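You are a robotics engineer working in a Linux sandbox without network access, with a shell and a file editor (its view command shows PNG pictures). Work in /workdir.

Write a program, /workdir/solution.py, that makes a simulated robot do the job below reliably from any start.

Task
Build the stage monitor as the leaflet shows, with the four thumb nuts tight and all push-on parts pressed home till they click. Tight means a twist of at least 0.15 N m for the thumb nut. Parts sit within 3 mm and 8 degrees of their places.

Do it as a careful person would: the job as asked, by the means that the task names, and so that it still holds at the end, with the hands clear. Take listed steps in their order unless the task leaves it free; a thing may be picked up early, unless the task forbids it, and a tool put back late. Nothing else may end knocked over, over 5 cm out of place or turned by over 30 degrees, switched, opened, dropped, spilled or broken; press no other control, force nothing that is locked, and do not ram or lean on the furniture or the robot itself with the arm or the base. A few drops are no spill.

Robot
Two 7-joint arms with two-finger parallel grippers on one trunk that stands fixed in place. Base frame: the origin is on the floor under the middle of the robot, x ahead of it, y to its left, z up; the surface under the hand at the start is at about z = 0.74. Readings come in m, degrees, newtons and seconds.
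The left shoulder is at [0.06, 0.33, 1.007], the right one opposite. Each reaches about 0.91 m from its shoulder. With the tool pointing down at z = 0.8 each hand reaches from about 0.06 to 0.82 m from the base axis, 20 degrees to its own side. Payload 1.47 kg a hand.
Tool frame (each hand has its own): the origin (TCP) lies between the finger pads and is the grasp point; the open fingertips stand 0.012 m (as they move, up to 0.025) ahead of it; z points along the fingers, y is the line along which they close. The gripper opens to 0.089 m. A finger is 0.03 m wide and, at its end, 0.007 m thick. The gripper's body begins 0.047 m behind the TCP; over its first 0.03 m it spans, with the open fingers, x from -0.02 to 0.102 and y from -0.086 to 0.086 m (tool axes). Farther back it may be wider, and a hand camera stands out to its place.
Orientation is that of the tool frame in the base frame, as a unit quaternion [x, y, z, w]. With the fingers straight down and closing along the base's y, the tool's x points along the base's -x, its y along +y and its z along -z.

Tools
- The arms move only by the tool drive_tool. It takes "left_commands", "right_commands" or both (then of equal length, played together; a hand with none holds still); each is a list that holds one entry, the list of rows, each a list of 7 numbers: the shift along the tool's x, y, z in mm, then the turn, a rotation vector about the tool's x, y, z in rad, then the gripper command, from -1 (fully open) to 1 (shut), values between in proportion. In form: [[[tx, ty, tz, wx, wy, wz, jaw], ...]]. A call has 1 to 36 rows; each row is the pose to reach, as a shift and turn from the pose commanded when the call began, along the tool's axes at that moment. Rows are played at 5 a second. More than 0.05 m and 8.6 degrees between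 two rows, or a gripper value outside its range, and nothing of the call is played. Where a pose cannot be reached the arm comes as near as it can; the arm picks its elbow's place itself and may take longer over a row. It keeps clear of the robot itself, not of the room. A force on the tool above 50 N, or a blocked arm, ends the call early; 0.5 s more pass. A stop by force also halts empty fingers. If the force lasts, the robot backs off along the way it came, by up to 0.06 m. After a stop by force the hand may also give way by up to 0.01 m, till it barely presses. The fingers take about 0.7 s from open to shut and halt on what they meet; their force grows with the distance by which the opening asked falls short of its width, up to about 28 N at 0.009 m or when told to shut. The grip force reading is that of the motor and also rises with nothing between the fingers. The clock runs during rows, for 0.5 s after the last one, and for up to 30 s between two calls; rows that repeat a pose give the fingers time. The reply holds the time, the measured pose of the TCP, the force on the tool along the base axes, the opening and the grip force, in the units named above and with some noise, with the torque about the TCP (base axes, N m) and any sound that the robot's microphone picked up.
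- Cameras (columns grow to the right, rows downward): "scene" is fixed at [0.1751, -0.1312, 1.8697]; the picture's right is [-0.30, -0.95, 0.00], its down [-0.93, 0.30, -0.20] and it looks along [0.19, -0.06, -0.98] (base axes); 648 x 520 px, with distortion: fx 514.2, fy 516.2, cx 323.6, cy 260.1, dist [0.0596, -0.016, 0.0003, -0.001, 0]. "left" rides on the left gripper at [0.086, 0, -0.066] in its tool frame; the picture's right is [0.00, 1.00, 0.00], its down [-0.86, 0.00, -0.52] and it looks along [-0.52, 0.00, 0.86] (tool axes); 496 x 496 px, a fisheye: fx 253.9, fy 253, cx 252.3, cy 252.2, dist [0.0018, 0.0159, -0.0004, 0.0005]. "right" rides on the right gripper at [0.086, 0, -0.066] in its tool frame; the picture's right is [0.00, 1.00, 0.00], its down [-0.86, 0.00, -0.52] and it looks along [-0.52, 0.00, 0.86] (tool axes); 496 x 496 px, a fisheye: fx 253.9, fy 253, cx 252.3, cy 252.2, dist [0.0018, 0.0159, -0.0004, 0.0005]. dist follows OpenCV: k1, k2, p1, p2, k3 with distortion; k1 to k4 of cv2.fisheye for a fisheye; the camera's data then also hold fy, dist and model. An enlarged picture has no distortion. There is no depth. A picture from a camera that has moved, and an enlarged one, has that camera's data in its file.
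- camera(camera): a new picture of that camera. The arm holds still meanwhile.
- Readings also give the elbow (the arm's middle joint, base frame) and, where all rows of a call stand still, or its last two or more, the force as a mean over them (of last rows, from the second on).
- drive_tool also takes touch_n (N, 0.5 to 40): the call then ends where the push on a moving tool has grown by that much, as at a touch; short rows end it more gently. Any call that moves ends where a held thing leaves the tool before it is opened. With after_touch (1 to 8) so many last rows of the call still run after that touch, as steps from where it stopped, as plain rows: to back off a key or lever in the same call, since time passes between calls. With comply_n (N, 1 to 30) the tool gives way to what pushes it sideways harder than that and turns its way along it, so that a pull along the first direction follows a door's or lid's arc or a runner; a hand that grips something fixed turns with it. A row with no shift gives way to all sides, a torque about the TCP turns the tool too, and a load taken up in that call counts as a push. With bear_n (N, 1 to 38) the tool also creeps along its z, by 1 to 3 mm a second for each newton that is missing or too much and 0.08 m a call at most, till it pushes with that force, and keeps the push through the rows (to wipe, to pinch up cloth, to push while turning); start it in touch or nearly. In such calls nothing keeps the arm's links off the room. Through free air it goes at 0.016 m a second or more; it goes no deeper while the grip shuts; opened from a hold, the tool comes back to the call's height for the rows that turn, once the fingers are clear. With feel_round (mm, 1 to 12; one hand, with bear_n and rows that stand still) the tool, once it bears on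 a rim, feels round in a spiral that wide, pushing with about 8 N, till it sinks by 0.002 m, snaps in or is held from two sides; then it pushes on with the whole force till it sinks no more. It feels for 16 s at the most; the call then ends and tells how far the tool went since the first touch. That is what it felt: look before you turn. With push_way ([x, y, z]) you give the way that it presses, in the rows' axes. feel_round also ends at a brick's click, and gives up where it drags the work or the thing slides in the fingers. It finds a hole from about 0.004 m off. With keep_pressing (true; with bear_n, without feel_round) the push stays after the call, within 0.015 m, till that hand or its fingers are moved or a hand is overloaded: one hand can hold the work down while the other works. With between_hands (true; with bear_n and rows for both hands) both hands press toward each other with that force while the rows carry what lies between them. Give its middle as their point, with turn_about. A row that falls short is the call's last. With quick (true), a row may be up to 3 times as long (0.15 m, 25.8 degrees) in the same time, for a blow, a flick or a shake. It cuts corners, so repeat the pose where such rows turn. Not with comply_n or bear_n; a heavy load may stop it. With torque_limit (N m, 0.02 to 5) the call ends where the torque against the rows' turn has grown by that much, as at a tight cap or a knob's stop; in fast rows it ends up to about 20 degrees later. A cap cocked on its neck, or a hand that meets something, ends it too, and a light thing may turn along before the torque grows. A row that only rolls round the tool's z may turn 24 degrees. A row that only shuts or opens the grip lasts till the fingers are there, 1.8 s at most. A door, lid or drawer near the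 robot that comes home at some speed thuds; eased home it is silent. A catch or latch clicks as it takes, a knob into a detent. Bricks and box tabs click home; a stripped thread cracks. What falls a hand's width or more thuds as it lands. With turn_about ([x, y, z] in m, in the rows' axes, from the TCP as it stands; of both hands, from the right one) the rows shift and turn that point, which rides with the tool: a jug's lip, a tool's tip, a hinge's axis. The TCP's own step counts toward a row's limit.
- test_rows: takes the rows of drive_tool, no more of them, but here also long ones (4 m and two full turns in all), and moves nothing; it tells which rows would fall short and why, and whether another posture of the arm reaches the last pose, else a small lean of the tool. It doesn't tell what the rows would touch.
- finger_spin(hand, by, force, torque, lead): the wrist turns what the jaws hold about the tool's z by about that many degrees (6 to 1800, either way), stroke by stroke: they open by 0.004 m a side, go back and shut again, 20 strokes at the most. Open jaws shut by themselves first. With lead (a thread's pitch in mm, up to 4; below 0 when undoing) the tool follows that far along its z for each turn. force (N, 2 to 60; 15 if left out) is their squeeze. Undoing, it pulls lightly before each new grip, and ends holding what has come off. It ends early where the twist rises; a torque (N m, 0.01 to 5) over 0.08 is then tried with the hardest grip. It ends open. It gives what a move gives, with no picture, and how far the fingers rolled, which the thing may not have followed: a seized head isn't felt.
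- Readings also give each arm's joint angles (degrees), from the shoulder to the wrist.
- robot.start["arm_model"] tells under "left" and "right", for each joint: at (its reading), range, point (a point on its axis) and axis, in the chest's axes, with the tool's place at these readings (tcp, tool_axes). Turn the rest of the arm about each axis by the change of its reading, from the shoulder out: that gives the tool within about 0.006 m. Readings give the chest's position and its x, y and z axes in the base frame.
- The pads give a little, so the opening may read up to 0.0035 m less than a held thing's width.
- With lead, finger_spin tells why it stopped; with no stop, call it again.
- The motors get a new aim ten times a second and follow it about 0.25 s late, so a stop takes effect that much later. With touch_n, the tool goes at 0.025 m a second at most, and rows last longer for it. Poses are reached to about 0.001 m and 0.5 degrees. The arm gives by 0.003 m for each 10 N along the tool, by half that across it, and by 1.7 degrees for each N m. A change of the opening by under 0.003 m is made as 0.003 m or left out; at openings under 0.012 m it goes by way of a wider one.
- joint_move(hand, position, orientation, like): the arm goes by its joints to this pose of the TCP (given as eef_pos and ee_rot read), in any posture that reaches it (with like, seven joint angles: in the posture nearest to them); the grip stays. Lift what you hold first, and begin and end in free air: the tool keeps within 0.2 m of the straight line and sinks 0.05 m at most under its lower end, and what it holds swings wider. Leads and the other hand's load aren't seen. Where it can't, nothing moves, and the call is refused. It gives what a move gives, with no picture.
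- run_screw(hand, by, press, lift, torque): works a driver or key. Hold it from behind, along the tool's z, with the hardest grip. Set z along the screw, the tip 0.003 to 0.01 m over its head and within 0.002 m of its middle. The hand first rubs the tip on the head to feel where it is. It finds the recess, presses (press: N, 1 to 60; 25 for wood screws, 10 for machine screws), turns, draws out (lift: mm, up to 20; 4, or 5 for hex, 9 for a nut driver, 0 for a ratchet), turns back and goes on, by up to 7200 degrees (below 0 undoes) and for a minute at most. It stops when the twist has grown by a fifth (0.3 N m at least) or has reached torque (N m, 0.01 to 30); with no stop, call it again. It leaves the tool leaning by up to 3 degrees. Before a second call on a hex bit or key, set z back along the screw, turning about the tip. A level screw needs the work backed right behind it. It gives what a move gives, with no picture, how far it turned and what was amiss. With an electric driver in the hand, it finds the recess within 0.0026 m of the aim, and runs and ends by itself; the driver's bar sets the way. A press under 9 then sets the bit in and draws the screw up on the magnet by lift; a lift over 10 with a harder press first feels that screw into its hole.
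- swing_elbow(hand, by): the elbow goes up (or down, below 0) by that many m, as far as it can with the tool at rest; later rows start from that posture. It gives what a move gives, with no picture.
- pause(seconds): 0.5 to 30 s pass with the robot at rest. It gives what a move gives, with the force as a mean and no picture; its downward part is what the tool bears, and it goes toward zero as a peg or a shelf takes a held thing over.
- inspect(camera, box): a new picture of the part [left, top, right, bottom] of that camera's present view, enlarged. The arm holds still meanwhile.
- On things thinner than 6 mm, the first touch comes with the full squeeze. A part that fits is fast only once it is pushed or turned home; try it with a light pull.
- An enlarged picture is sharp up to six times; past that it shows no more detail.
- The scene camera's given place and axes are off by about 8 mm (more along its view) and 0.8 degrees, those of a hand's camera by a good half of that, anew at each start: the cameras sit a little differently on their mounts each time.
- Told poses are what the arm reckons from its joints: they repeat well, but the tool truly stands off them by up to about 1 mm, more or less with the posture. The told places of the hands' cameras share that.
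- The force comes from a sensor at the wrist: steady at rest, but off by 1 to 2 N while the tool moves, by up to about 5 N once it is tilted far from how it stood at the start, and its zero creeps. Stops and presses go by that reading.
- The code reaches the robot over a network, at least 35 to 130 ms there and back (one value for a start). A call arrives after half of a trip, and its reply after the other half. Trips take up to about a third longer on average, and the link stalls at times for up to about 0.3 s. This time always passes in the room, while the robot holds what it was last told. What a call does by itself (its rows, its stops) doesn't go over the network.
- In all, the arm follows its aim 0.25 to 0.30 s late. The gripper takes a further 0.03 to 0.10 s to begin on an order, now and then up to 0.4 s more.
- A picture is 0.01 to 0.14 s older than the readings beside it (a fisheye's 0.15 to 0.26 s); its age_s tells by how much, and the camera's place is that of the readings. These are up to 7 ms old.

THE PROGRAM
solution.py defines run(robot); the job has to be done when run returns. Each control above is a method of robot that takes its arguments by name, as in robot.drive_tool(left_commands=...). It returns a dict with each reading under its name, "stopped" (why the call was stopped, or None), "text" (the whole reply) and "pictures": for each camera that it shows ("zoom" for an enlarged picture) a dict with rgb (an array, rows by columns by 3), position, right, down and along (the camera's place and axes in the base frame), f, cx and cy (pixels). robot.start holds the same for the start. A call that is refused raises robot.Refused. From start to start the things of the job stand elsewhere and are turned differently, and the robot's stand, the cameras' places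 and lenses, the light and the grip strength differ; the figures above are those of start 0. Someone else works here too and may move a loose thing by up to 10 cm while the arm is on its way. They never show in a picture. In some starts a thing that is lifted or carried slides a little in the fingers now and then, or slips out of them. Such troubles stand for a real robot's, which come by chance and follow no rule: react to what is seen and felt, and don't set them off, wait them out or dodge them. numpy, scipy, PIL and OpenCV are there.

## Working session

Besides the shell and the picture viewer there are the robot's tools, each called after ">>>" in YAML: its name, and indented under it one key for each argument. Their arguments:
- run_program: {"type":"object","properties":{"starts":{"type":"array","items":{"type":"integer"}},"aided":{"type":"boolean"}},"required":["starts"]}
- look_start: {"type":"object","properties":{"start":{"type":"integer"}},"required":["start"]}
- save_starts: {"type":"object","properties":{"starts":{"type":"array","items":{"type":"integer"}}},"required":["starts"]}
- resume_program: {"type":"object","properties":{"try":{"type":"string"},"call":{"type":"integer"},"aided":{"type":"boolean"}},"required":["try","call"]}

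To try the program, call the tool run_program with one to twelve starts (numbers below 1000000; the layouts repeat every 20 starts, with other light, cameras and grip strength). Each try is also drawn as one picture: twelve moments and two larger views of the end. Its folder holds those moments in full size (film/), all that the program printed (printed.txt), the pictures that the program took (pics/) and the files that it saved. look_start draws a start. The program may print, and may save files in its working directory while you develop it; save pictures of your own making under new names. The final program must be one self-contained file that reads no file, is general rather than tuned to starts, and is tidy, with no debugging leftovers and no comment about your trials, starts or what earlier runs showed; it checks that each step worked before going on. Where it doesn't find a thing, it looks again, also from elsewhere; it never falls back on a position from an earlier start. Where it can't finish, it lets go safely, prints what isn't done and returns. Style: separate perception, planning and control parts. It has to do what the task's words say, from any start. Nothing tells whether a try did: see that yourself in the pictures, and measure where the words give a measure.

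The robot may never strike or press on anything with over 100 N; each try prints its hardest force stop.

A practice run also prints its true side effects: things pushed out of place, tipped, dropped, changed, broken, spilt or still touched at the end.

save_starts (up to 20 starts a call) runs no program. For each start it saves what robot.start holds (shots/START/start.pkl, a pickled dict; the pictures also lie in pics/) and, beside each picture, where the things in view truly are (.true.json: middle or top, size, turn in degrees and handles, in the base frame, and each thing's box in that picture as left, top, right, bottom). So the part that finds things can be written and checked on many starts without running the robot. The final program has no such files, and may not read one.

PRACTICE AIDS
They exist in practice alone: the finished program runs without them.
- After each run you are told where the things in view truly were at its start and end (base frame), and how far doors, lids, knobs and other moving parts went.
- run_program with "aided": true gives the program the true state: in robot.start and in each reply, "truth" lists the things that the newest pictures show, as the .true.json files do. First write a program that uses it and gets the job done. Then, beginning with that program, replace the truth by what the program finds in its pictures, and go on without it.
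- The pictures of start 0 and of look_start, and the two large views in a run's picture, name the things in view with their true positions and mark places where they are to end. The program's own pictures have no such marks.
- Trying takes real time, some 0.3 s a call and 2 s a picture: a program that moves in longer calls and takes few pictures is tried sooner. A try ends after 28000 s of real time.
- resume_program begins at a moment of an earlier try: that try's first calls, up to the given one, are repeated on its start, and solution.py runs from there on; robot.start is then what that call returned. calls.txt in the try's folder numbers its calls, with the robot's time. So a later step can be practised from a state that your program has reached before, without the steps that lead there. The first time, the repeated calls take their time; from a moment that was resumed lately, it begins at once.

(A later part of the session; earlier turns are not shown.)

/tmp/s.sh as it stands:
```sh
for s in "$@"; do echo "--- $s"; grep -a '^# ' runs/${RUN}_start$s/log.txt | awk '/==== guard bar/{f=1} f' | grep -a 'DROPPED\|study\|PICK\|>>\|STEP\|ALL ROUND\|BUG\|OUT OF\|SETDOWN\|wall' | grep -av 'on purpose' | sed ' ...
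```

```bash
cd /workdir; RUN=026 bash /tmp/s.sh 211 213 215 217 218 219
```

```text
--- 211
PICK l [457 59 771] t0 c0.6(g0.2 p0.0 u0.3) gap20 h-5/0 t0/0 lift0.0
DROPPED [447 -40 899] t0 s1.00 row 9 y 57 gap 0.0
PICK l [461 100 771] t0 c1.2(g0.2 p0.2 u0.7) gap20 h-5/0 t0/0 lift0.0
DROPPED [439 -118 899] t0 s1.00 row 10 y 56 gap 0.0
study [441 -103 851] t70 s0.71 [462, 466, 470] -> [441 -104 851] t75 s0.80 | ['[441 -103 857] t79 s0.62'] 18.7s
PICK l [441 -104 851] t75 c5.1(g3.9 p0.6 u0.6) gap22 h-90/-90 t3/22 lift0.0
SETDOWN [469.0 203.4 752.8]
>> guard bar: the left hand's move ended early: stopped in row 3 (left hand): the held thing left the tool; the commanded pose is now the measured one
study [442 -97 851] t70 s0.74 [515, 519, 523] -> [442 -98 851] t76 s0.73 | ['[441 -98 857] t76 s0.56'] 19.3s
PICK l [442 -98 851] t76 c5.5(g3.4 p2.0 u0.0) gap22 h-96/-90 t4/22 lift0.0
SETDOWN [469.0 203.4 752.8]
>> guard bar: the left hand's move ended early: stopped in row 3 (left hand): the held thing left the tool; the commanded pose is now the measured one
study [441 -99 851] t71 s0.71 [570, 574, 578] -> [441 -100 850] t78 s0.72 | ['[440 -105 858] t136 s0.55'] 15.1s
>> guard bar: no hand can get a grip on it
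>> guard bar: out of time
>> guard bar: no hand can get a grip on it
>> guard bar: it is nowhere to be seen
>> guard bar: it is nowhere to be seen
>> guard bar: it is nowhere to be seen
STEP FAILED 554
>> Not done: the port tube at (-62, -82) mm on the cabinet is not fitted.
>> Not done: the port tube at (62, -82) mm on the cabinet is not fitted.
>> Not done: the tweeter at (0, -60) mm on the cabinet is not fitted.
>> Not done: the horn at (0, -60) mm on the cabinet is not fitted.
>> Not done: the at (0, 39) mm on the cabinet is not fitted.
>> Not done: the at (0, 85) mm on the cabinet is not fitted.
>> Not done: the fuse at (-66, -14) mm on the cabinet is not fitted.
>> Not done: the level knob at (0, -124) mm on the cabinet is not fitted.
>> Not done: the bumper at (-79, -134) mm on the cabinet is not fitted.
>> Not done: the bumper at (79, -134) mm on the cabinet is not fitted.
>> Not done: the bumper at (79, 134) mm on the cabinet is not fitted.
>> Not done: the bumper at (-79, 134) mm on the cabinet is not fitted.
wall 3884 sim 1675 calls 583
--- 213
PICK l [478 -98 771] t0 c2.5(g1.2 p0.0 u1.2) gap20 h-4/1 t12/12 lift1.9
DROPPED [462 -169 892] t0 s1.00 row 5 y 146 gap 0.0
study [440 -128 756] t109 s0.61 [381, 385, 389] -> [437 -125 768] t139 s0.64 | ['[439 -132 757] t40 s0.56'] 18.7s
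PICK l [482 -56 771] t0 c3.2(g1.2 p0.2 u1.7) gap20 h176/-179 t12/12 lift1.9
DROPPED [461 -153 883] t1 s1.00 row 6 y 174 gap 0.0
study [435 -128 761] t154 s0.63 [431, 435, 439] -> [435 -126 764] t136 s0.64 | ['[435 -135 762] t44 s0.47'] 18.7s
study [450 -105 751] t94 s0.60 [443, 447, 451] -> [451 -106 759] t95 s0.69 | ['[443 -101 765] t139 s0.51'] 19.3s
PICK l [451 -106 759] t95 c0.0(g2.2 p1.0 u0.0) gap20 h-157/0 t0/45 lift0.0
STEP OK 401
PICK l [437 -125 768] t139 c2.5(g0.6 p0.0 u1.7) gap22 h93/102 t4/42 lift9.5
SETDOWN [493.2 1.7 753.0]
study [488 27 751] t96 s0.65 [541, 545, 549] -> [488 27 751] t91 s0.72 | ['[488 28 758] t105 s0.54'] 19.2s
PICK l [488 27 751] t91 c0.0(g0.8 p0.0 u0.0) gap20 h-167/0 t0/45 lift0.0
STEP OK 204
>> Not done: the port tube at (-62, -82) mm on the cabinet is not fitted.
>> Not done: the port tube at (62, -82) mm on the cabinet is not fitted.
>> Not done: the tweeter at (0, -60) mm on the cabinet is not fitted.
>> Not done: the horn at (0, -60) mm on the cabinet is not fitted.
>> Not done: the fuse at (-66, -14) mm on the cabinet is not fitted.
>> Not done: the level knob at (0, -124) mm on the cabinet is not fitted.
>> Not done: the bumper at (-79, -134) mm on the cabinet is not fitted.
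>> Not done: the bumper at (79, -134) mm on the cabinet is not fitted.
>> Not done: the bumper at (79, 134) mm on the cabinet is not fitted.
>> Not done: the bumper at (-79, 134) mm on the cabinet is not fitted.
wall 3618 sim 1693 calls 606
--- 215
PICK l [452 -89 771] t0 c2.4(g1.2 p0.0 u1.1) gap20 h176/-179 t12/12 lift1.9
DROPPED [450 -132 872] t0 s1.00 row 3 y 199 gap 0.0
PICK l [456 -48 771] t0 c2.5(g1.2 p0.1 u1.1) gap20 h-4/1 t12/12 lift1.9
DROPPED [441 -216 902] t1 s1.00 row 11 y 108 gap 0.0
study [436 -203 851] t70 s0.66 [506, 510, 514] -> [436 -203 850] t76 s0.72 | ['[436 -204 857] t76 s0.51'] 19.0s
PICK l [436 -203 850] t76 c0.0(g1.5 p5.7 u0.0) gap20 h-5/0 t0/45 lift0.0
STEP OK 374
>> guard bar: no hand can get a grip on it
study [329 -341 763] t180 s0.75 [607, 617, 621] -> [327 -340 762] t6 s0.43 | ['[324 -324 785] t7 s0.42'] 18.2s
>> guard bar: no hand can get a grip on it
>> guard bar: no hand can get a grip on it
>> guard bar: no hand can get a grip on it
>> guard bar: out of time
>> guard bar: it is nowhere to be seen
>> guard bar: it is nowhere to be seen
>> guard bar: it is nowhere to be seen
>> guard bar: it is nowhere to be seen
>> guard bar: it is nowhere to be seen
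STEP FAILED 348
>> Not done: the port tube at (-62, -82) mm on the cabinet is not fitted.
>> Not done: the port tube at (62, -82) mm on the cabinet is not fitted.
>> Not done: the tweeter at (0, -60) mm on the cabinet is not fitted.
>> Not done: the horn at (0, -60) mm on the cabinet is not fitted.
>> Not done: the at (0, 85) mm on the cabinet is not fitted.
>> Not done: the fuse at (-66, -14) mm on the cabinet is not fitted.
>> Not done: the level knob at (0, -124) mm on the cabinet is not fitted.
>> Not done: the bumper at (-79, -134) mm on the cabinet is not fitted.
>> Not done: the bumper at (79, -134) mm on the cabinet is not fitted.
>> Not done: the bumper at (79, 134) mm on the cabinet is not fitted.
>> Not done: the bumper at (-79, 134) mm on the cabinet is not fitted.
wall 3877 sim 1867 calls 696
--- 217
PICK r [569 -40 771] t0 c2.6(g0.2 p2.0 u0.3) gap20 h-0/-0 t0/0 lift0.0
DROPPED [543 -198 900] t0 s1.00 row 8 y 70 gap 0.0
study [543 -156 851] t69 s0.69 [418, 422, 426] -> [543 -156 850] t76 s0.71 | ['[542 -156 858] t75 s0.42'] 18.2s
PICK l [570 2 771] t0 c2.9(g1.2 p0.1 u1.5) gap20 h-180/180 t12/12 lift1.9
DROPPED [560 -71 858] t0 s1.00 row 4 y 198 gap 0.0
study [551 -102 762] t22 s0.55 [468, 472, 479] -> [553 -99 763] t180 s0.83 | ['[555 -100 774] t16 s0.53'] 18.1s
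PICK r [543 -156 850] t76 c9.3(g2.3 p6.4 u0.5) gap16 h-6/0 t6/0 lift0.0
SETDOWN [569.3 106.2 747.9]
study [568 84 751] t95 s0.71 [515, 519, 523] -> [569 84 753] t85 s0.79 | ['[568 83 760] t88 s0.53'] 17.9s
PICK l [569 84 753] t85 c0.0(g0.0 p0.0 u0.0) gap20 h1/0 t0/45 lift0.0
STEP OK 480
PICK l [553 -99 763] t180 c4.4(g2.7 p1.2 u0.0) gap22 h90/-90 t12/23 lift0.0
SETDOWN [569.3 97.8 783.6]
study [569 98 751] t94 s0.69 [617, 621, 625] -> [570 98 752] t93 s0.79 | ['[568 97 760] t106 s0.60'] 19.7s
PICK l [570 98 752] t93 c0.0(g0.8 p0.0 u0.0) gap20 h-0/0 t0/45 lift0.0
STEP OK 231
>> Not done: the port tube at (-62, -82) mm on the cabinet is not fitted.
>> Not done: the port tube at (62, -82) mm on the cabinet is not fitted.
>> Not done: the tweeter at (0, -60) mm on the cabinet is not fitted.
>> Not done: the horn at (0, -60) mm on the cabinet is not fitted.
>> Not done: the fuse at (-66, -14) mm on the cabinet is not fitted.
>> Not done: the level knob at (0, -124) mm on the cabinet is not fitted.
>> Not done: the bumper at (-79, -134) mm on the cabinet is not fitted.
>> Not done: the bumper at (79, -134) mm on the cabinet is not fitted.
>> Not done: the bumper at (79, 134) mm on the cabinet is not fitted.
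>> Not done: the bumper at (-79, 134) mm on the cabinet is not fitted.
wall 3794 sim 1860 calls 684
--- 218
PICK l [515 -16 771] t0 c1.7(g0.2 p0.0 u1.4) gap20 h-180/-180 t0/0 lift0.0
DROPPED [489 -216 899] t0 s1.00 row 12 y 60 gap 0.0
study [732 -337 757] t133 s0.73 [380, 390, 394] -> [757 -327 756] t120 s0.51 | ['[751 -330 770] t133 s0.50'] 18.4s
PICK l [516 -58 771] t0 c4.2(g1.6 p1.3 u1.2) gap16 h180/-180 t0/0 lift0.0
DROPPED [508 -105 885] t0 s1.00 row 3 y 170 gap 0.0
study [512 -83 762] t22 s0.73 [435, 439, 443] -> [512 -86 771] t15 s0.59 | ['[513 -84 762] t15 s0.56'] 16.8s
study [486 -197 851] t72 s0.73 [447, 451, 455] -> [487 -198 850] t75 s0.72 | ['[485 -198 857] t99 s0.48'] 18.7s
>> guard bar: no hand can get a grip on it
ALL ROUND
study [435 85 762] t129 s0.50 [523, 527, 531] -> [441 76 760] t53 s0.36 | ['[414 82 758] t43 s0.32'] 18.3s
study [514 -83 761] t22 s0.67 [552, 556, 560] -> [513 -86 772] t15 s0.57 | ['[513 -84 763] t16 s0.56'] 12.8s
study [761 -194 757] t133 s0.62 [564, 568, 572] -> [781 -214 760] t118 s0.55 | ['[792 -177 750] t97 s0.51'] 15.5s
>> guard bar: no hand can get a grip on it
>> guard bar: out of time
>> guard bar: no hand can get a grip on it
>> guard bar: it is nowhere to be seen
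>> guard bar: it is nowhere to be seen
>> guard bar: it is nowhere to be seen
>> guard bar: it is nowhere to be seen
STEP FAILED 730
>> Not done: the port tube at (-62, -82) mm on the cabinet is not fitted.
>> Not done: the port tube at (62, -82) mm on the cabinet is not fitted.
>> Not done: the tweeter at (0, -60) mm on the cabinet is not fitted.
>> Not done: the horn at (0, -60) mm on the cabinet is not fitted.
>> Not done: the at (0, 39) mm on the cabinet is not fitted.
>> Not done: the at (0, 85) mm on the cabinet is not fitted.
>> Not done: the fuse at (-66, -14) mm on the cabinet is not fitted.
>> Not done: the level knob at (0, -124) mm on the cabinet is not fitted.
>> Not done: the bumper at (-79, -134) mm on the cabinet is not fitted.
>> Not done: the bumper at (79, -134) mm on the cabinet is not fitted.
>> Not done: the bumper at (79, 134) mm on the cabinet is not fitted.
>> Not done: the bumper at (-79, 134) mm on the cabinet is not fitted.
wall 4015 sim 1800 calls 575
--- 219
PICK l [524 10 771] t0 c0.7(g0.2 p0.0 u0.4) gap20 h2/0 t0/0 lift0.0
DROPPED [488 -164 898] t0 s1.00 row 9 y 57 gap 0.0
study [482 -335 857] t133 s0.39 [397, 401, 405] -> [495 -356 873] t161 s0.36 | ['[472 -349 857] t20 s0.26'] 15.8s
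study [589 -21 762] t131 s0.37 [411, 415, 419] -> [592 -49 768] t4 s0.30 | ['[592 -41 768] t4 s0.29'] 17.8s
study [746 -340 757] t131 s0.45 [452, 456, 460] -> [754 -366 763] t179 s0.57 | ['[754 -359 762] t179 s0.54'] 17.4s
study [466 -121 851] t109 s0.41 [466, 470, 474] -> [489 -129 863] t25 s0.90 | ['[484 -136 861] t5 s0.54'] 18.2s
PICK r [489 -129 863] t25 c3.1(g0.2 p2.5 u0.3) gap20 h2/0 t25/0 lift0.0
STEP OK 432
PICK l [523 52 771] t0 c0.6(g0.2 p0.0 u0.3) gap20 h2/0 t0/0 lift0.0
STEP OK 56
>> Not done: the port tube at (-62, -82) mm on the cabinet is not fitted.
>> Not done: the port tube at (62, -82) mm on the cabinet is not fitted.
>> Not done: the tweeter at (0, -60) mm on the cabinet is not fitted.
>> Not done: the horn at (0, -60) mm on the cabinet is not fitted.
>> Not done: the fuse at (-66, -14) mm on the cabinet is not fitted.
>> Not done: the level knob at (0, -124) mm on the cabinet is not fitted.
>> Not done: the bumper at (-79, -134) mm on the cabinet is not fitted.
>> Not done: the bumper at (79, -134) mm on the cabinet is not fitted.
>> Not done: the bumper at (79, 134) mm on the cabinet is not fitted.
>> Not done: the bumper at (-79, 134) mm on the cabinet is not fitted.
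wall 3556 sim 1556 calls 550
```

```bash
cd /workdir; wc -l src/*; ls runs | tail -30; sed -n 300,400p src/d2_plan.py
```

```text
   113 src/a_geometry.py
   354 src/b_things.py
   202 src/c1_view.py
   196 src/c2_find.py
   245 src/c3_bench.py
    98 src/d1_kin.py
   471 src/d2_plan.py
   208 src/e_hand.py
   192 src/f_scout.py
   351 src/g_job.py
  2430 total
024_start116
024_start117
024_start118
024_start121
024_start124
024_start127
025_start142
025_start143
025_start144
025_start145
025_start150
025_start151
025_start152
025_start153
025_start154
025_start155
025_start158
025_start160
026_start201
026_start203
026_start205
026_start207
026_start208
026_start210
026_start211
026_start213
026_start215
026_start217
026_start218
026_start219
        kind, found, bound = thing.kind, None, np.inf
        relief = Relief(self.bench.pieces(without=thing))
        rests = [(tilt, lift) for tilt, lift in (*kind.rests, *kind.tumbles)
                 if not lift and (tilt == 0 or 65 < tilt < 100)]
        ways = grips(thing) + end_grips(thing)
        picks = [(grip, choices) for grip, choices in self.picks(thing, ways, relief) if choices]
        # Leaning pads reach lower than a small part does, so that one may have to fall a little.
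        leeway = (12 if kind.size < 0.02 and thing.tilt > 135 else 3) * MM
        for spot in self.free_spots(kind, relief):
            for rest in rests:
                poses = list(resting_poses(kind, rest, spot))
                for pose in poses[::len(poses) // 8 or 1]:
                    laid = Thing(kind, pose)
                    first = self.move(thing, picks, pose, leeway, relief,
                                      min(bound, 12 + 3 * self.daring))
                    second = first and self.move(laid, self.picks(laid, grips(laid), relief), seat,
                                                 kind.leeway, relief, min(bound - first.cost, 6))
                    if second:
                        found, bound = first, first.cost + second.cost
                    elif thing.tilt > 135:
                        found = found or first
            if found:
                break
        return found

    def rescue(self, thing):
        """A move that takes a round thing out of a tight corner to a free spot, or None.

        It is taken like a ball, from any side, and may turn as the fingers shut.
        """
        if thing.kind is BAR:
            return self.rescue_bar(thing)
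        kind, relief = thing.kind, Relief(self.bench.pieces(without=thing))
        ball, width = Thing(kind, Pose(thing.middle - kind.middle)), 2 * kind.size
        ways = [replace(grip, hold=kind.middle, width=width, give=width - 6 * MM)
                for grip in grips(ball)]
        for spot in () if kind.symmetry else self.free_spots(kind, relief):
            goal = ball.pose.shifted(spot - thing.foot)
            if move := self.move(ball, self.picks(ball, ways, relief), goal, 6 * MM, relief, 15):
                return replace(move, thing=thing)
        return None

    def rescue_bar(self, bar):
        """A move that takes a bar in any way and lays it on a free spot, flat if it can; or None."""
        relief = Relief(self.bench.pieces(without=bar))
        ways = [replace(grip, cost=grip.cost + lean / 30, head_on=True)
                for grip in bow_grips() + leg_grips()
                if (lean := angle_between(bar.pose.R @ grip.tool.axis, -UP)) < 50]
        picks = ((grip, choices) for grip, choices in self.picks(bar, ways, relief) if choices)
        picks = list(itertools.islice(picks, 20))
        for spot, tilt in itertools.product(self.free_spots(BAR, relief), BAR_TILTS):
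            for goal in list(resting_poses(BAR, (tilt, 0), spot, self.bench.cabinet.heading))[::4]:
                move = self.move(bar, picks, goal, 0.012, relief, 15)
                if move and angle_between(move.put.tool.axis, -UP) < 45:
                    return move
        return None

    def free_stance(self, side, tool):
        joints, strain = self.arms[side].postures([tool])
        return Stance(side, tool, joints[0], 0, strain[0])

    def relay(self, bar, seat):
        """Two moves for a lying bar: one hand holds it up, the other takes it to its seat."""
        relief = Relief(self.bench.pieces(without=bar))
        giver = next(iter(self.sides(bar.middle)))
        taker, heading = ("right", 0) if giver == "left" else ("left", 180)
        offer = self.free_stance(giver, Pose(MEETING, facing(heading, roll=-45)))
        for grip in sorted(flat_grips(bar), key=lambda grip: grip.cost + self.whim()):
            picks = stances(self.arms[giver], relief, [bar.pose @ grip.tool],
                            hand_shape(BAR.width, grip.gap), (0.5 + self.daring) * MM)
            if not picks:
                continue
            offered = Thing(BAR, offer.tool @ grip.tool.inverse())
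            hold = np.array(BAR.hold) * (-np.sign(grip.hold[0]), 1, 1) * MM
            other = Grip(facing(180 if grip.axes[0, 0] > 0 else 0), hold, BAR.width, BAR.depth)
            take = self.free_stance(taker, offered.pose @ other.tool)
            tools = [pose @ other.tool for pose in alike(BAR, seat)]
            puts = stances(self.arms[taker], relief, tools, hand_shape(BAR.width, other.gap),
                           BAR.leeway)
            if puts and np.isfinite(offer.cost + take.cost):
                put = min(puts, key=lambda put: put.cost + take.travel(put))
                return Move(bar, grip, picks[0], offer, 0), Move(offered, other, take, put, 0)
        return None

    def spare_place(self, side, thing, held):
        """A free spot for a thing as it is held, and the arm's joint angles above that."""
        spot = Relief(self.bench.pieces()).free_spot(self.bench.trays[TRAYS[side]])
        pose = thing.pose.shifted(spot - thing.foot)
        return pose, self.gate(side, pose @ held.inverse(), 0)[1]

    def pressing(self, kind, place, side):
        """The best stance with the fingertips on a part that is home; that side is preferred."""
        seat, relief = self.bench.seat(place), Relief(self.bench.pieces())
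        top = seat(UP * kind.corners[:, 2].max()) + UP * fingertip(kind.press_gap)
        tools = [Pose(top, facing(seat.heading + heading)) for heading in range(0, 360, 15)]
        shape = hand_shape(kind.press_gap) - (0, 0, MM)
        found = [stance for arm in self.arms.values()
                 for stance in stances(arm, relief, tools, shape)]
        if not found:
            raise Mishap("the fingers cannot get onto it")
```

```bash
cd /workdir; cat src/g_job.py
```

```text
@dataclass
class Load:
    """A part in a hand, and the move that it is on."""
    hand: Hand
    move: Move
    gripped: Pose  # in the tool's frame, as the fingers shut on it
    held: Pose  # likewise, as it was last seen

    @property
    def kind(self):
        return self.move.thing.kind

    @property
    def thing(self):
        return Thing(self.kind, self.hand.pose @ self.held)

    @property
    def is_held(self):
        return self.hand.holds(self.move.grip)

    @property
    def shape(self):
        return self.held(skin(self.kind.solid, 0.008))


class Carrier:
    """Takes loose parts up and puts them down, in their seats or elsewhere."""

    def __init__(self, crew, scout):
        self.crew, self.scout, self.bench, self.planner = crew, scout, crew.bench, crew.planner
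        self.load = None

    def fetch(self, kind, place):
        """Takes up a part of the kind in a grip that can bring it to its seat."""
        for _ in range(5):
            self.scout.find([kind])
            things, seat = self.bench.of_kind(kind), self.bench.seat(place)
            if not things:
                raise Mishap("it is nowhere to be seen")
            if move := self.planner.to_seat(things, seat):
                return self.pick(move)
            for thing in things if kind is BAR else ():
                if 60 < thing.tilt < 120 and (moves := self.planner.relay(thing, seat)):
                    self.pick(moves[0])
                    return self.hand_over(moves[1])
            self.rearrange(things, seat)
        raise Mishap("it still lies awkwardly")

    def rearrange(self, things, seat):
        """Lays one of the things so that it is easier to take, or else takes a neighbour away."""
        neighbours = [other for other in self.bench.loose if other not in things
                      and np.linalg.norm(other.middle - things[0].middle)
                      < other.kind.size + things[0].kind.size + 0.01]
        for thing in things + neighbours:
            goal = seat if thing in things else self.bench.seat(thing.kind.seats[0])
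            if move := self.planner.detour(thing, goal) or self.planner.rescue(thing):
                self.pick(move)
                self.set_down(move.aim, move.put.joints)
                return self.scout.find([thing.kind])
        self.bench.last_seen = things[0].middle
        self.bench.distrust(things[0])
        raise Mishap("no hand can get a grip on it")

    def sight(self, hand, thing, views):
        """The thing as a new look shows it, together with the earlier views if they agree."""
        hand.look()
        view = hand.camera.close_up(thing)
        now = refine(thing, [*views, view], 4 * MM)
        if now.support < 0.7 * thing.support:
            now = best([now, refine(now, [view], 3 * MM, rise=0.3)])
        if now.support > max(0.55 * thing.support, 0.3):
            views.append(view)
            return Thing(thing.kind, now.pose, thing.support)
        if views and self.planner.daring:
            return thing  # it was seen a moment ago; a wall or a rim may now hide it
        raise Mishap("it is no longer where it was")

    def pick(self, move):
        """Comes down on a loose thing, following it by sight, and grips it."""
        thing, grip, views = move.thing, move.grip, []
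        hold = thing.pose(move.hold)

        def tool_for(now):
            twist = now.pose.R @ thing.pose.R.T
            spin = turn_z(bearing((twist[0, 0] + twist[1, 1], twist[1, 0] - twist[0, 1])))
            return Pose(now.pose(move.hold), spin) @ move.pick.tool.shifted(-hold)

        self.bench.last_seen = thing.middle
        hand = self.crew.approach(move.pick, grip.gap)
        try:
            now = self.sight(hand, thing, views)
            way = move.pick.tool.axis / move.pick.tool.axis[2] if grip.head_on else UP
            clear = thing.top[2] - hold[2] + grip.depth + 0.012
            if self.crew.lower(hand, tool_for(now).shifted(way * clear), move.pick.joints):
                raise Mishap("the hand met something on the way down")
            now = self.sight(hand, now, views)
        finally:
            self.bench.forget(thing)
        if is_reversed(now, views[-1]):
            self.bench.loose.append(now.reversed)
            raise Mishap("it lies the other way up")
        tool = tool_for(now)
        if hand.feel(tool.shifted(UP * move.pick.lift), 5):
            if hand.pose.p[2] > tool.p[2] + 3.5 * MM:
                raise Mishap("the fingers met something on the way down")
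            hand.glide(hand.pose.shifted(UP * MM))
        self.grip(hand, now, move)

    def grip(self, hand, thing, move):
        """Shuts the fingers on the thing, which centres it between them."""
        hand.set_gap(0)
        if not hand.holds(move.grip):
            hand.set_gap(move.grip.gap)
            self.bench.distrust(thing)
            raise Mishap("the fingers did not close on it")
        held = hand.pose.inverse() @ thing.pose
        held = held.shifted((0, -held(move.hold)[1], 0))
        self.load = Load(hand, move, held, held)

    def lower(self, pose, joints):
        """Takes the load to that pose; tells whether it touched something on the way down."""
        load = self.load
        touched = self.crew.lower(load.hand, pose @ load.held.inverse(), joints, load.shape)
        self.check_load()
        return touched

    def check_load(self):
        if not self.load.is_held:
            raise Mishap("it slipped out of the fingers")

    def sight_load(self, spread, margin=0.3):
        """Takes anew how the load sits in the fingers, from where the hand has just looked.

        That it has slid far is believed only if this fits better by the margin.
        """
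        load = self.load
        thing = Thing(load.kind, load.hand.pose @ load.gripped)
        view = load.hand.camera.close_up(thing)
        pivot = load.hand.pose @ Pose(load.move.grip.on_pad)
        now = adjust(thing, [view], pivot, spread, 3 * MM)
        if now.support < 0.55:
            starts = [Thing(load.kind, thing.pose.shifted(-UP * slide * MM)) for slide in (0, 3, 6)]
            slid = best(adjust(start, [view], pivot, np.multiply(spread, 2), 5 * MM)
                        for start in starts)
            if now.support < 0.3 or slid.support > now.support + margin:
                now = slid
        if now.support < 0.3:
            raise Mishap("it has shifted in the fingers")
        load.held = load.hand.pose.inverse() @ now.pose

    def let_go(self):
        load, self.load = self.load, None
        self.bench.last_seen = load.thing.middle
        load.hand.set_gap(load.move.grip.gap)

    def set_down(self, pose, joints):
        """Lays the load down at that pose, or on whatever it meets above it."""
        if not self.lower(pose.shifted(UP * 0.012), joints):
            self.load.hand.feel(self.load.hand.aim.shifted(-UP * 0.016), 4)
        self.let_go()

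    def put_back(self):
        """Empties the hand: a part that it still holds goes back to where it lay."""
        if self.load and not self.load.is_held:
            self.let_go()
        if load := self.load:
            pose, joints = load.move.thing.pose, load.move.pick.joints
            if pose.p[2] > SWING_HEIGHT:
                pose, joints = self.planner.spare_place(load.hand.side, load.thing, load.held)
            self.crew.call(load.hand.side)
            self.set_down(pose, joints)

    def hand_over(self, move):
        """Holds up the bar that is in one hand, and takes it with the other."""
        giver, hand = self.load, self.crew.wake(move.pick.side)
        self.crew.carry(giver.hand, giver.move.put.tool, giver.move.put.joints, giver.shape)
        self.check_load()
        giver.hand.look()
        self.sight_load((3, 1, 1, 10, 3, 1))
        giver.hand.glide(giver.move.aim @ giver.held.inverse())
        standoff, thing, views = move.pick.tool @ Pose((0, 0, -0.09)), giver.thing, []
        hand.set_gap(move.grip.gap)
        hand.swing(standoff, move.pick.joints)
        try:
            for back in (0.03, 0):
                hand.look()
                views.append(hand.camera.close_up(thing))
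                thing = adjust(thing, views, move.pick.tool, (3, 3, 3, 4, 2, 2), 4 * MM)
                if hand.feel(thing.pose @ move.grip.tool @ Pose((0, 0, -back)), 5, 5 * MM):
                    raise Mishap("the taking hand met something")
            self.grip(hand, thing, move)
        except Mishap:
            hand.glide(standoff)
            raise
        giver.hand.set_gap(giver.move.grip.gap)
        giver.hand.glide(giver.hand.aim @ Pose((0, 0, -0.07)))
        self.crew.call(hand.side)

    def insert(self, place):
        """Lets the load down into its seat and lets go."""
        load, bench = self.load, self.bench
        hand, kind, put = load.hand, load.kind, load.move.put
        aim = bench.cabinet.inverse() @ load.move.aim
        for attempt in range(5):
            if self.lower((bench.cabinet @ aim).shifted(UP * (kind.entry + 0.006)), put.joints):
                hand.glide(hand.pose.shifted(UP * 0.01))
            if not bench.sight_cabinet(hand.look(), bench.seat(place).p, [load.thing]):
                raise Mishap("the cabinet is not where it was")
            self.sight_load((2, 1, 1, 1.5, 4, 3), 0.05 if attempt % 2 else 0.3)
            tool = bench.cabinet @ aim @ load.held.inverse()
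            enough = tool.p[2] + min(max(put.lift, kind.proud) + (2.5 + attempt) * MM, kind.play)
            hand.glide(tool.shifted(UP * (kind.entry + 0.003)))
            hand.feel(tool.shifted(UP * (put.lift - 1.5 * MM)), 4, 2 * MM)
            if hand.pose.p[2] > enough and (attempt or kind is not GASKET):
                hand.feel_round(8, 3 * MM)
            self.check_load()
            if hand.pose.p[2] < enough:
                return self.let_go()
            hand.glide(hand.pose.at_height(tool.p[2] + kind.entry + 0.006))
        raise Mishap("it does not go into its seat")


class Builder:
    """Works through the leaflet: has each part put in its seat, fastens it and checks it."""

    TRIES = 9
    NUT_TORQUE, NUT_PITCH = 0.22, 0.8  # N m, and mm a turn
    PUSHES = (22, 38, None)  # N

    def __init__(self, robot):
        self.bench = Bench()
        self.crew = Crew(robot, self.bench)
        self.scout, self.planner = Scout(self.crew), self.crew.planner
        self.carrier = Carrier(self.crew, self.scout)
        self.to_do = [(kind, place) for kind in LEAFLET_ORDER for place in kind.seats]
        self.clicks_before = 0

    def build(self):
        if not self.persist("looking round", self.scout.get_bearings):
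            return
        for step in list(self.to_do):
            if self.persist(step[0].name, self.fit, *step):
                self.to_do.remove(step)
            elif step not in self.bench.built:
                return

    def persist(self, name, task, *step):
        """Tries a task, each time a little differently, till it works; tells whether it did."""
        for attempt in range(self.TRIES):
            self.planner.daring = 0.5 * attempt
            try:
                if attempt:
                    self.recover(step)
                task(*step)
                return True
            except (Mishap, ValueError, cv2.error) as mishap:  # a picture may also upset a fit
                print(f"{name}: {mishap}")
        return False

    def recover(self, step):
        """Frees the hands after a mishap, and finds out whether the step's part is in its seat."""
        self.carrier.put_back()
        self.crew.back_off(self.crew.working)
        if step in self.bench.built and not self.scout.confirm(*step):
            self.bench.built.remove(step)
        elif self.bench.cabinet_lost:
            self.scout.find_cabinet()

    def fit(self, kind, place):
        if (kind, place) not in self.bench.built:
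            self.carrier.fetch(kind, place)
            self.clicks_before = self.crew.clicks
            self.carrier.insert(place)
            self.bench.built.append((kind, place))
        if kind.press_gap is not None:
            self.fasten(kind, place)
        self.crew.rise(self.crew.working)
        self.examine(kind, place)
        self.bench.last_seen = None

    def examine(self, kind, place):
        hand = self.crew.working
        if not (self.bench.sight_cabinet(hand.look(), self.bench.seat(place).p)
                and self.bench.shows_seated(hand.camera, kind, place)):
            raise Mishap("it is not to be seen in its seat")

    def fasten(self, kind, place):
        """Screws or presses home the part that stands in its seat, and gauges it by touch.

        A nut gets a second turn from a new grip, at the height that the gauge gives.
        """
        seat = self.bench.seat(place)
        stance = self.planner.pressing(kind, place, self.crew.working.side)
        hand = self.crew.approach(stance, kind.press_gap)
        self.examine(kind, place)
        home = stance.tool.shifted(self.bench.seat(place).p - seat.p)
        self.crew.carry(hand, home.shifted(UP * (kind.play + 0.01)), stance.joints)
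        proud = self.gauge(hand, home)
        for _ in range(2 if kind is NUT else 1):
            if kind is not NUT:
                self.press(hand)
            elif not self.tighten(hand, home.shifted(UP * proud)):
                if proud < 3 * MM:  # upside down, a nut slides down its stud and never bites
                    self.bench.built.remove((kind, place))
                    self.bench.loose.append(Thing(kind, self.bench.seat(place)).reversed)
                raise Mishap("it turns without getting tight")
            hand.glide(hand.pose.at_height(home.p[2] + proud + 5 * MM))
            home = hand.aim.at_height(home.p[2])
            hand.set_gap(kind.press_gap)
            proud = self.gauge(hand, home)
        if kind is not NUT and self.crew.clicks == self.clicks_before:
            raise Mishap("it did not click")
        if proud > 3 * MM:
            raise Mishap(f"it stands {proud / MM:.0f} mm too high")

    def gauge(self, hand, home):
        """How far above the pose home the fingertips touch what is under them."""
        if not hand.feel(hand.aim.at_height(home.p[2] - 5 * MM), 4, 2 * MM):
            raise Mishap("the fingertips do not find it")
        return hand.pose.p[2] - home.p[2]

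    def press(self, hand):
        """Pushes harder and harder till the part has clicked."""
        for force in self.PUSHES:
            hand.push_down(force)
            if self.crew.clicks > self.clicks_before:
                return

    def tighten(self, hand, top):
        """Runs a nut down and tells whether it got tight; at top the shut fingertips touch it."""
        hand.glide(top.shifted(UP * 5 * MM))
        hand.set_gap(NUT.width + 0.01)
        tool = top.shifted(-UP * 6 * MM)
        if hand.feel(tool, 5) and hand.pose.p[2] > tool.p[2] + 3 * MM:
            raise Mishap("the fingers do not get round it")
        return any(hand.screw(self.NUT_TORQUE, self.NUT_PITCH) for _ in range(4))

    def stand_clear(self):
        self.carrier.put_back()
        for hand in self.crew.hands.values():
            self.crew.rise(hand)


def run(robot):
    builder = Builder(robot)
    builder.build()
    builder.persist("letting go", builder.stand_clear)
    for kind, place in builder.to_do:
        seated = (kind, place) in builder.bench.built
        state = "in its seat but not shown to be fast" if seated else "not fitted"
        print(f"Not done: the {kind.name} at {place[:2]} mm on the cabinet is {state}.")
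```

```bash
cd /workdir; sed -n 1,300p src/d2_plan.py
```

```text
class Relief:
    """The height of everything on the table, on a grid of millimetres."""

    CORNER, SHAPE = np.array([0.0, -1.0]), (1500, 1000)
    MARGIN_COSTS = {1: 3.0, 3: 1.0, 5: 0.3, 9: 0.0}  # of passing things so many mm away

    def __init__(self, pieces):
        heights = np.full(self.SHAPE, TABLE, np.float32)
        for piece in sorted(pieces, key=lambda piece: piece[:, 2].max()):
            hull = cv2.convexHull(np.int32((piece[:, :2] - self.CORNER) / MM * 16))
            cv2.fillConvexPoly(heights, hull, float(piece[:, 2].max()), shift=4)
        self.heights = heights
        discs = [cv2.getStructuringElement(cv2.MORPH_ELLIPSE, (2 * margin + 1,) * 2)
                 for margin in self.MARGIN_COSTS]
        self.widened = [cv2.dilate(heights, disc) for disc in discs]

    def cells(self, points):
        cells = np.rint((points[..., :2] - self.CORNER) / MM).astype(int)
        columns, rows = np.moveaxis(cells, -1, 0)
        return np.clip(rows, 0, self.SHAPE[0] - 1), np.clip(columns, 0, self.SHAPE[1] - 1)

    def lifts(self, poses, shape):
        """For each margin and pose, how far the shape must be lifted to be clear of everything."""
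        points = np.array([pose(shape) for pose in poses])
        cells = self.cells(points)
        return np.array([(heights[cells] - points[..., 2]).max(1) for heights in self.widened])

    def room(self, level):
        """For each cell, how far it is from anything that stands higher than the level."""
        return cv2.distanceTransform(np.uint8(self.heights < level + 2 * MM), cv2.DIST_L2, 5) * MM

    def free_spot(self, tray):
        """The point of a tray's floor that is farthest from everything in it."""
        points = tray.pose(block(range(-110, 61, 5), range(-90, 91, 5), (5,)))
        return points[self.room(TRAY_FLOOR)[self.cells(points)].argmax()]


def skin(pieces, spacing):
    """Points all over the surfaces of convex pieces, about that far apart."""
    points = []
    for piece in pieces:
        for a, b, c in piece[ConvexHull(piece, qhull_options="QJ").simplices]:
            n = int(np.linalg.norm([b - a, c - b, a - c], axis=1).max() / spacing) + 1
            points += [a + (b - a) * i / n + (c - a) * j / n
                       for i in range(n + 1) for j in range(n + 1 - i)]
    points = np.array(points)
    return points[np.unique(np.rint(points / spacing * 1.5), axis=0, return_index=True)[1]]


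@cache
def hand_shape(*gaps):
    """Points on the hand with its fingers at each of the openings."""
    fingers = [finger_pieces(gap) for gap in gaps]
    return np.vstack([skin(HAND_BODY, 0.018), *(skin(pieces[4:], 0.012) for pieces in fingers),
                      *(skin(pieces[:4], 0.007) for pieces in fingers),
                      *(piece for pieces in fingers for piece in pieces)])


@dataclass
class Grip:
    """A way to hold a thing, in the thing's frame."""
    axes: np.ndarray  # of the tool
    hold: np.ndarray  # the point on which the pads close
    width: float  # of the thing there
    depth: float  # how far the fingertips reach past the hold
    offset: float = 0.0  # of the hold from the middle of the pads
    spare: float = 10 * MM  # how much wider than the thing the fingers come and go
    cost: float = 0.0
    give: float = 4.5 * MM  # how much less than the width the opening may read
    head_on: bool = False  # the fingers come along their length, not straight down

    @property
    def on_pad(self):
        """The hold in the tool's frame."""
        return np.array([self.offset, 0, fingertip(self.width) - self.depth])

    @cached_property
    def tool(self):
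        return Pose(self.hold - self.axes @ self.on_pad, self.axes)

    @property
    def gap(self):
        return self.width + self.spare


@dataclass
class Stance:
    """A place for the tool of one side, which has to stay higher by lift to be clear."""
    side: str
    tool: Pose
    joints: np.ndarray
    lift: float
    cost: float

    def travel(self, other):
        """The cost of going from here to the other stance."""
        return abs(self.joints - other.joints).max() / 400


@dataclass
class Move:
    """A way for one hand to take a thing from one place to another."""
    thing: Thing
    grip: Grip
    pick: Stance
    put: Stance
    cost: float

    @property
    def hold(self):
        """The point on which the pads close, in the thing's frame."""
        return self.thing.pose.local(self.pick.tool(self.grip.on_pad))

    @property
    def aim(self):
        """The thing's pose at the end."""
        return self.put.tool @ self.pick.tool.inverse() @ self.thing.pose


def cheapest_first(choices):
    return sorted(choices, key=lambda choice: choice.cost)


PAD_OFFSETS, SPARES = (0, 4, -4, 8, -8, 11, -11), (10, 6)  # mm


def grips(thing):
    """The ways to hold a thing as it lies in which it can be fitted."""
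    kind, found = thing.kind, []
    lying = 45 < thing.tilt < 135 and not kind.circle
    base = 90 if lying else 0 if thing.tilt < 90 else 180
    for heading, lean, offset, deeper, spare in itertools.product(
            kind.headings, (0, 12, -12, 18, -18, 25, -25, 40, 55), PAD_OFFSETS,
            (0, 4, -2) if lying else (0, -2.5, -4.7), SPARES):
        cost = (abs(lean) / (80 if lying else 12) + (offset / 11) ** 2 * (0.6 if lying else 1.5)
                + (0.1 if deeper > 0 else deeper ** 2 / (5 if kind is GASKET else 10))
                + (10 - spare) * 0.2)
        found.append(Grip(facing(heading, base + lean), np.array(kind.hold) * MM, kind.width,
                          kind.depth + deeper * MM, offset * MM, spare * MM, cost))
    return cheapest_first(found)


def end_grips(thing):
    """The ways to pinch a round thing that lies on its side from end to end."""
    kind = thing.kind
    if kind.symmetry or not 45 < thing.tilt < 135:
        return []
    return [Grip(facing(0, roll=roll), kind.middle, 2 * kind.middle[2], depth * MM, offset * MM,
                 spare * MM, 1.5 + (4.5 - depth) / 2 + (offset / 11) ** 2 + (10 - spare) * 0.2)
            for roll in (90, -90) for depth in (4.5, 3, 1.5, 0)
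            for offset in PAD_OFFSETS for spare in SPARES]


def flat_grips(bar):
    """The ways to take a lying bar from above, with its legs toward the tool's -y."""
    axes = facing(bar.pose.heading)
    axes = bar.pose.R.T @ (axes if axes[:, 1] @ bar.pose.axis > 0 else turn_z(180) @ axes)
    return [Grip(axes, np.array([along * np.sign(axes[0, 0]), 0, BAR.hold[2]]) * MM, BAR.width,
                 depth * MM, 0, spare * MM,
                 abs(along - 22) / 25 + (7 - depth) / 4 + (10 - spare) * 0.2)
            for along in (22, 32, 42, -22, -32, -42) for depth in (7, 4, 2.5) for spare in SPARES]


BAR_TILTS = (94, 70, 120, 45, 145, 20, 170)  # at which a bar may be laid down; the flattest first


def bow_grips():
    """The ways to take a bar by its bow in which upright fingers can lay it down."""
    return [Grip(facing(heading, roll=side * tilt), np.array([along, 0, BAR.hold[2]]) * MM,
                 BAR.width, depth * MM, 0, spare * MM, (7 - depth) / 3 + (10 - spare) * 0.2)
            for heading, side, tilt, along, depth, spare in itertools.product(
                (0, 180), (1, -1), BAR_TILTS, (10, 40), (7, 3), SPARES)]


def leg_grips():
    """The ways to pinch one leg of a bar, closing along the bar, that keep clear of its bow."""
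    def clears_bow(grip):
        x, _, z = (grip.tool.local(np.array(BAR.hold) * MM) - UP * fingertip(grip.width)) / MM
        return np.hypot(max(abs(x) - 15, 0), max(z, 0)) > 7

    ways = [Grip(facing(heading, tilt), np.array([72, 0, along]) * MM, 14 * MM, depth * MM,
                 offset * MM, 8 * MM, 0.5 + (offset / 9) ** 2 + (7 - depth) / 3, give=8 * MM)
            for heading, tilt, along, offset, depth in itertools.product(
                (90, -90), range(40, 321, 8), (12, 20, 27), (0, 6, -6, 10, -10, 12, -12),
                (7, 4.5, 2.5))]
    return list(filter(clears_bow, ways))


def alike(kind, pose):
    """The poses that the kind's symmetry makes the same as this one."""
    if not kind.symmetry and abs(pose.axis[2]) < 0.9:
        level = unit(np.cross(UP, pose.axis))
        pose = Pose(pose.p, np.transpose([level, np.cross(pose.axis, level), pose.axis]))
    return [pose @ Pose(R=turn_z(angle)) for angle in range(0, 360, kind.symmetry or 15)]


def stances(arm, relief, tools, shape, leeway=0.0, slant=0.12):
    """Those of the tool's poses in which the shape is clear, if lifted by leeway at most.

    slant is the sine of the steepest closing line that is allowed.
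    """
    tools = [tool for tool in tools if abs(tool.R[2, 1]) < slant and tool.axis[2] < 0.2]
    if not tools:
        return []
    lifts = np.maximum(relief.lifts(tools, shape) + 0.8 * MM, 0)
    costs = np.array([*Relief.MARGIN_COSTS.values()])[:, None] + lifts / max(leeway, MM)
    costs[lifts > leeway] = np.inf
    clear = [(tool, lifts[costs[:, k].argmin(), k], costs[:, k].min())
             for k, tool in enumerate(tools) if np.isfinite(costs[:, k].min())]
    if not clear:
        return []
    joints, strain = arm.postures([tool.shifted(UP * rise)
                                   for rise in (0, 0.07) for tool, _, _ in clear])
    strain = strain.reshape(2, -1).max(0)
    strain[~(abs(joints[:len(clear), 6] - joints[len(clear):, 6]) < 60)] = np.inf
    return [Stance(arm.side, tool, q, lift, cost + load)
            for (tool, lift, cost), q, load in zip(clear, joints, strain) if np.isfinite(load)]


def sight_line(grip):
    """Points between the camera and a thing that is about to be gripped, in the tool's frame."""
    return np.linspace(grip.on_pad, LENS - (0, 0, 0.025), 16)[3:]


def arch_over(heights):
    """The lowest heights that are nowhere under the given ones and have no dip."""
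    count = len(heights)
    corners = ConvexHull(np.r_[np.c_[np.arange(count), heights], [[0, 0], [count - 1, 0]]]).vertices
    corners = np.sort(corners[corners < count])
    return np.interp(np.arange(count), corners, heights[corners])


class Planner:
    """Chooses hands, grips and ways that keep clear of what the bench is known to hold."""

    def __init__(self, arms, bench):
        self.arms, self.bench = arms, bench
        self.chance, self.daring = np.random.default_rng(0), 0.0

    def whim(self):
        """A random cost that grows with daring, so that a failed way is not tried over and over."""
        return self.daring * self.chance.random()

    def sides(self, point):
        """The hands in the order of their nearness to a point, each with a cost for using it."""
        across = self.bench.cabinet.local(point)[1]
        near, far = ("left", "right") if across > 0 else ("right", "left")
        return {near: 0.0, far: 2.0} if abs(across) < 0.22 and point[0] > 0.34 else {near: 0.0}

    def picks(self, thing, ways, relief):
        """Yields each of the grips, in order, with its cost and stances for each hand that can."""
        kind, poses = thing.kind, alike(thing.kind, thing.pose)
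        for grip in cheapest_first(ways):
            shape = np.vstack([hand_shape(grip.width, grip.gap), sight_line(grip)])
            free_to_level = not kind.symmetry and abs(grip.axes[2, 1]) < 0.5
            for side, cost in self.sides(thing.middle).items():
                found = stances(self.arms[side], relief, [pose @ grip.tool for pose in poses],
                                shape, 1.2 * MM, slant=0.12 if free_to_level else 0.6)
                yield grip, [replace(pick, cost=pick.cost + cost + self.whim()) for pick in found]

    def move(self, thing, picks, goal, leeway, relief, bound):
        """The cheapest way, at less cost than bound, to take the thing to the goal in one grip."""
        found = None
        for grip, choices in picks:
            if grip.cost > bound - 0.3:
                break
            if not choices:
                continue
            tools = [pose @ grip.tool for pose in alike(thing.kind, goal)]
            for put in stances(self.arms[choices[0].side], relief, tools,
                               hand_shape(grip.width, grip.gap), leeway):
                put.cost += self.whim()
                for pick in choices:
                    cost = grip.cost + pick.cost + put.cost + pick.travel(put)
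                    if cost < bound:
                        found, bound = Move(thing, grip, pick, put, cost), cost
        return found

    def to_seat(self, things, seat):
        """The best way to take one of the things straight to the seat, or None."""
        found, bound = None, 8 + 3 * self.daring
        for thing in things:
            relief = Relief(self.bench.pieces(without=thing))
            picks = self.picks(thing, grips(thing), relief)
            if move := self.move(thing, picks, seat, thing.kind.leeway, relief, bound):
                found, bound = move, move.cost
        return found

    def free_spots(self, kind, relief):
        """The freest point of each tray, first of the one that the kind comes in."""
        trays = sorted(self.bench.trays.values(),
                       key=lambda tray: tray.kind is not TRAYS[kind.side])
        return map(relief.free_spot, trays)

    def detour(self, thing, seat):
        """A move to a free spot from which the thing is easier to take to its seat, or None.

        A thing that is upside down may need two of these.
        """
        kind, found, bound = thing.kind, None, np.inf
```

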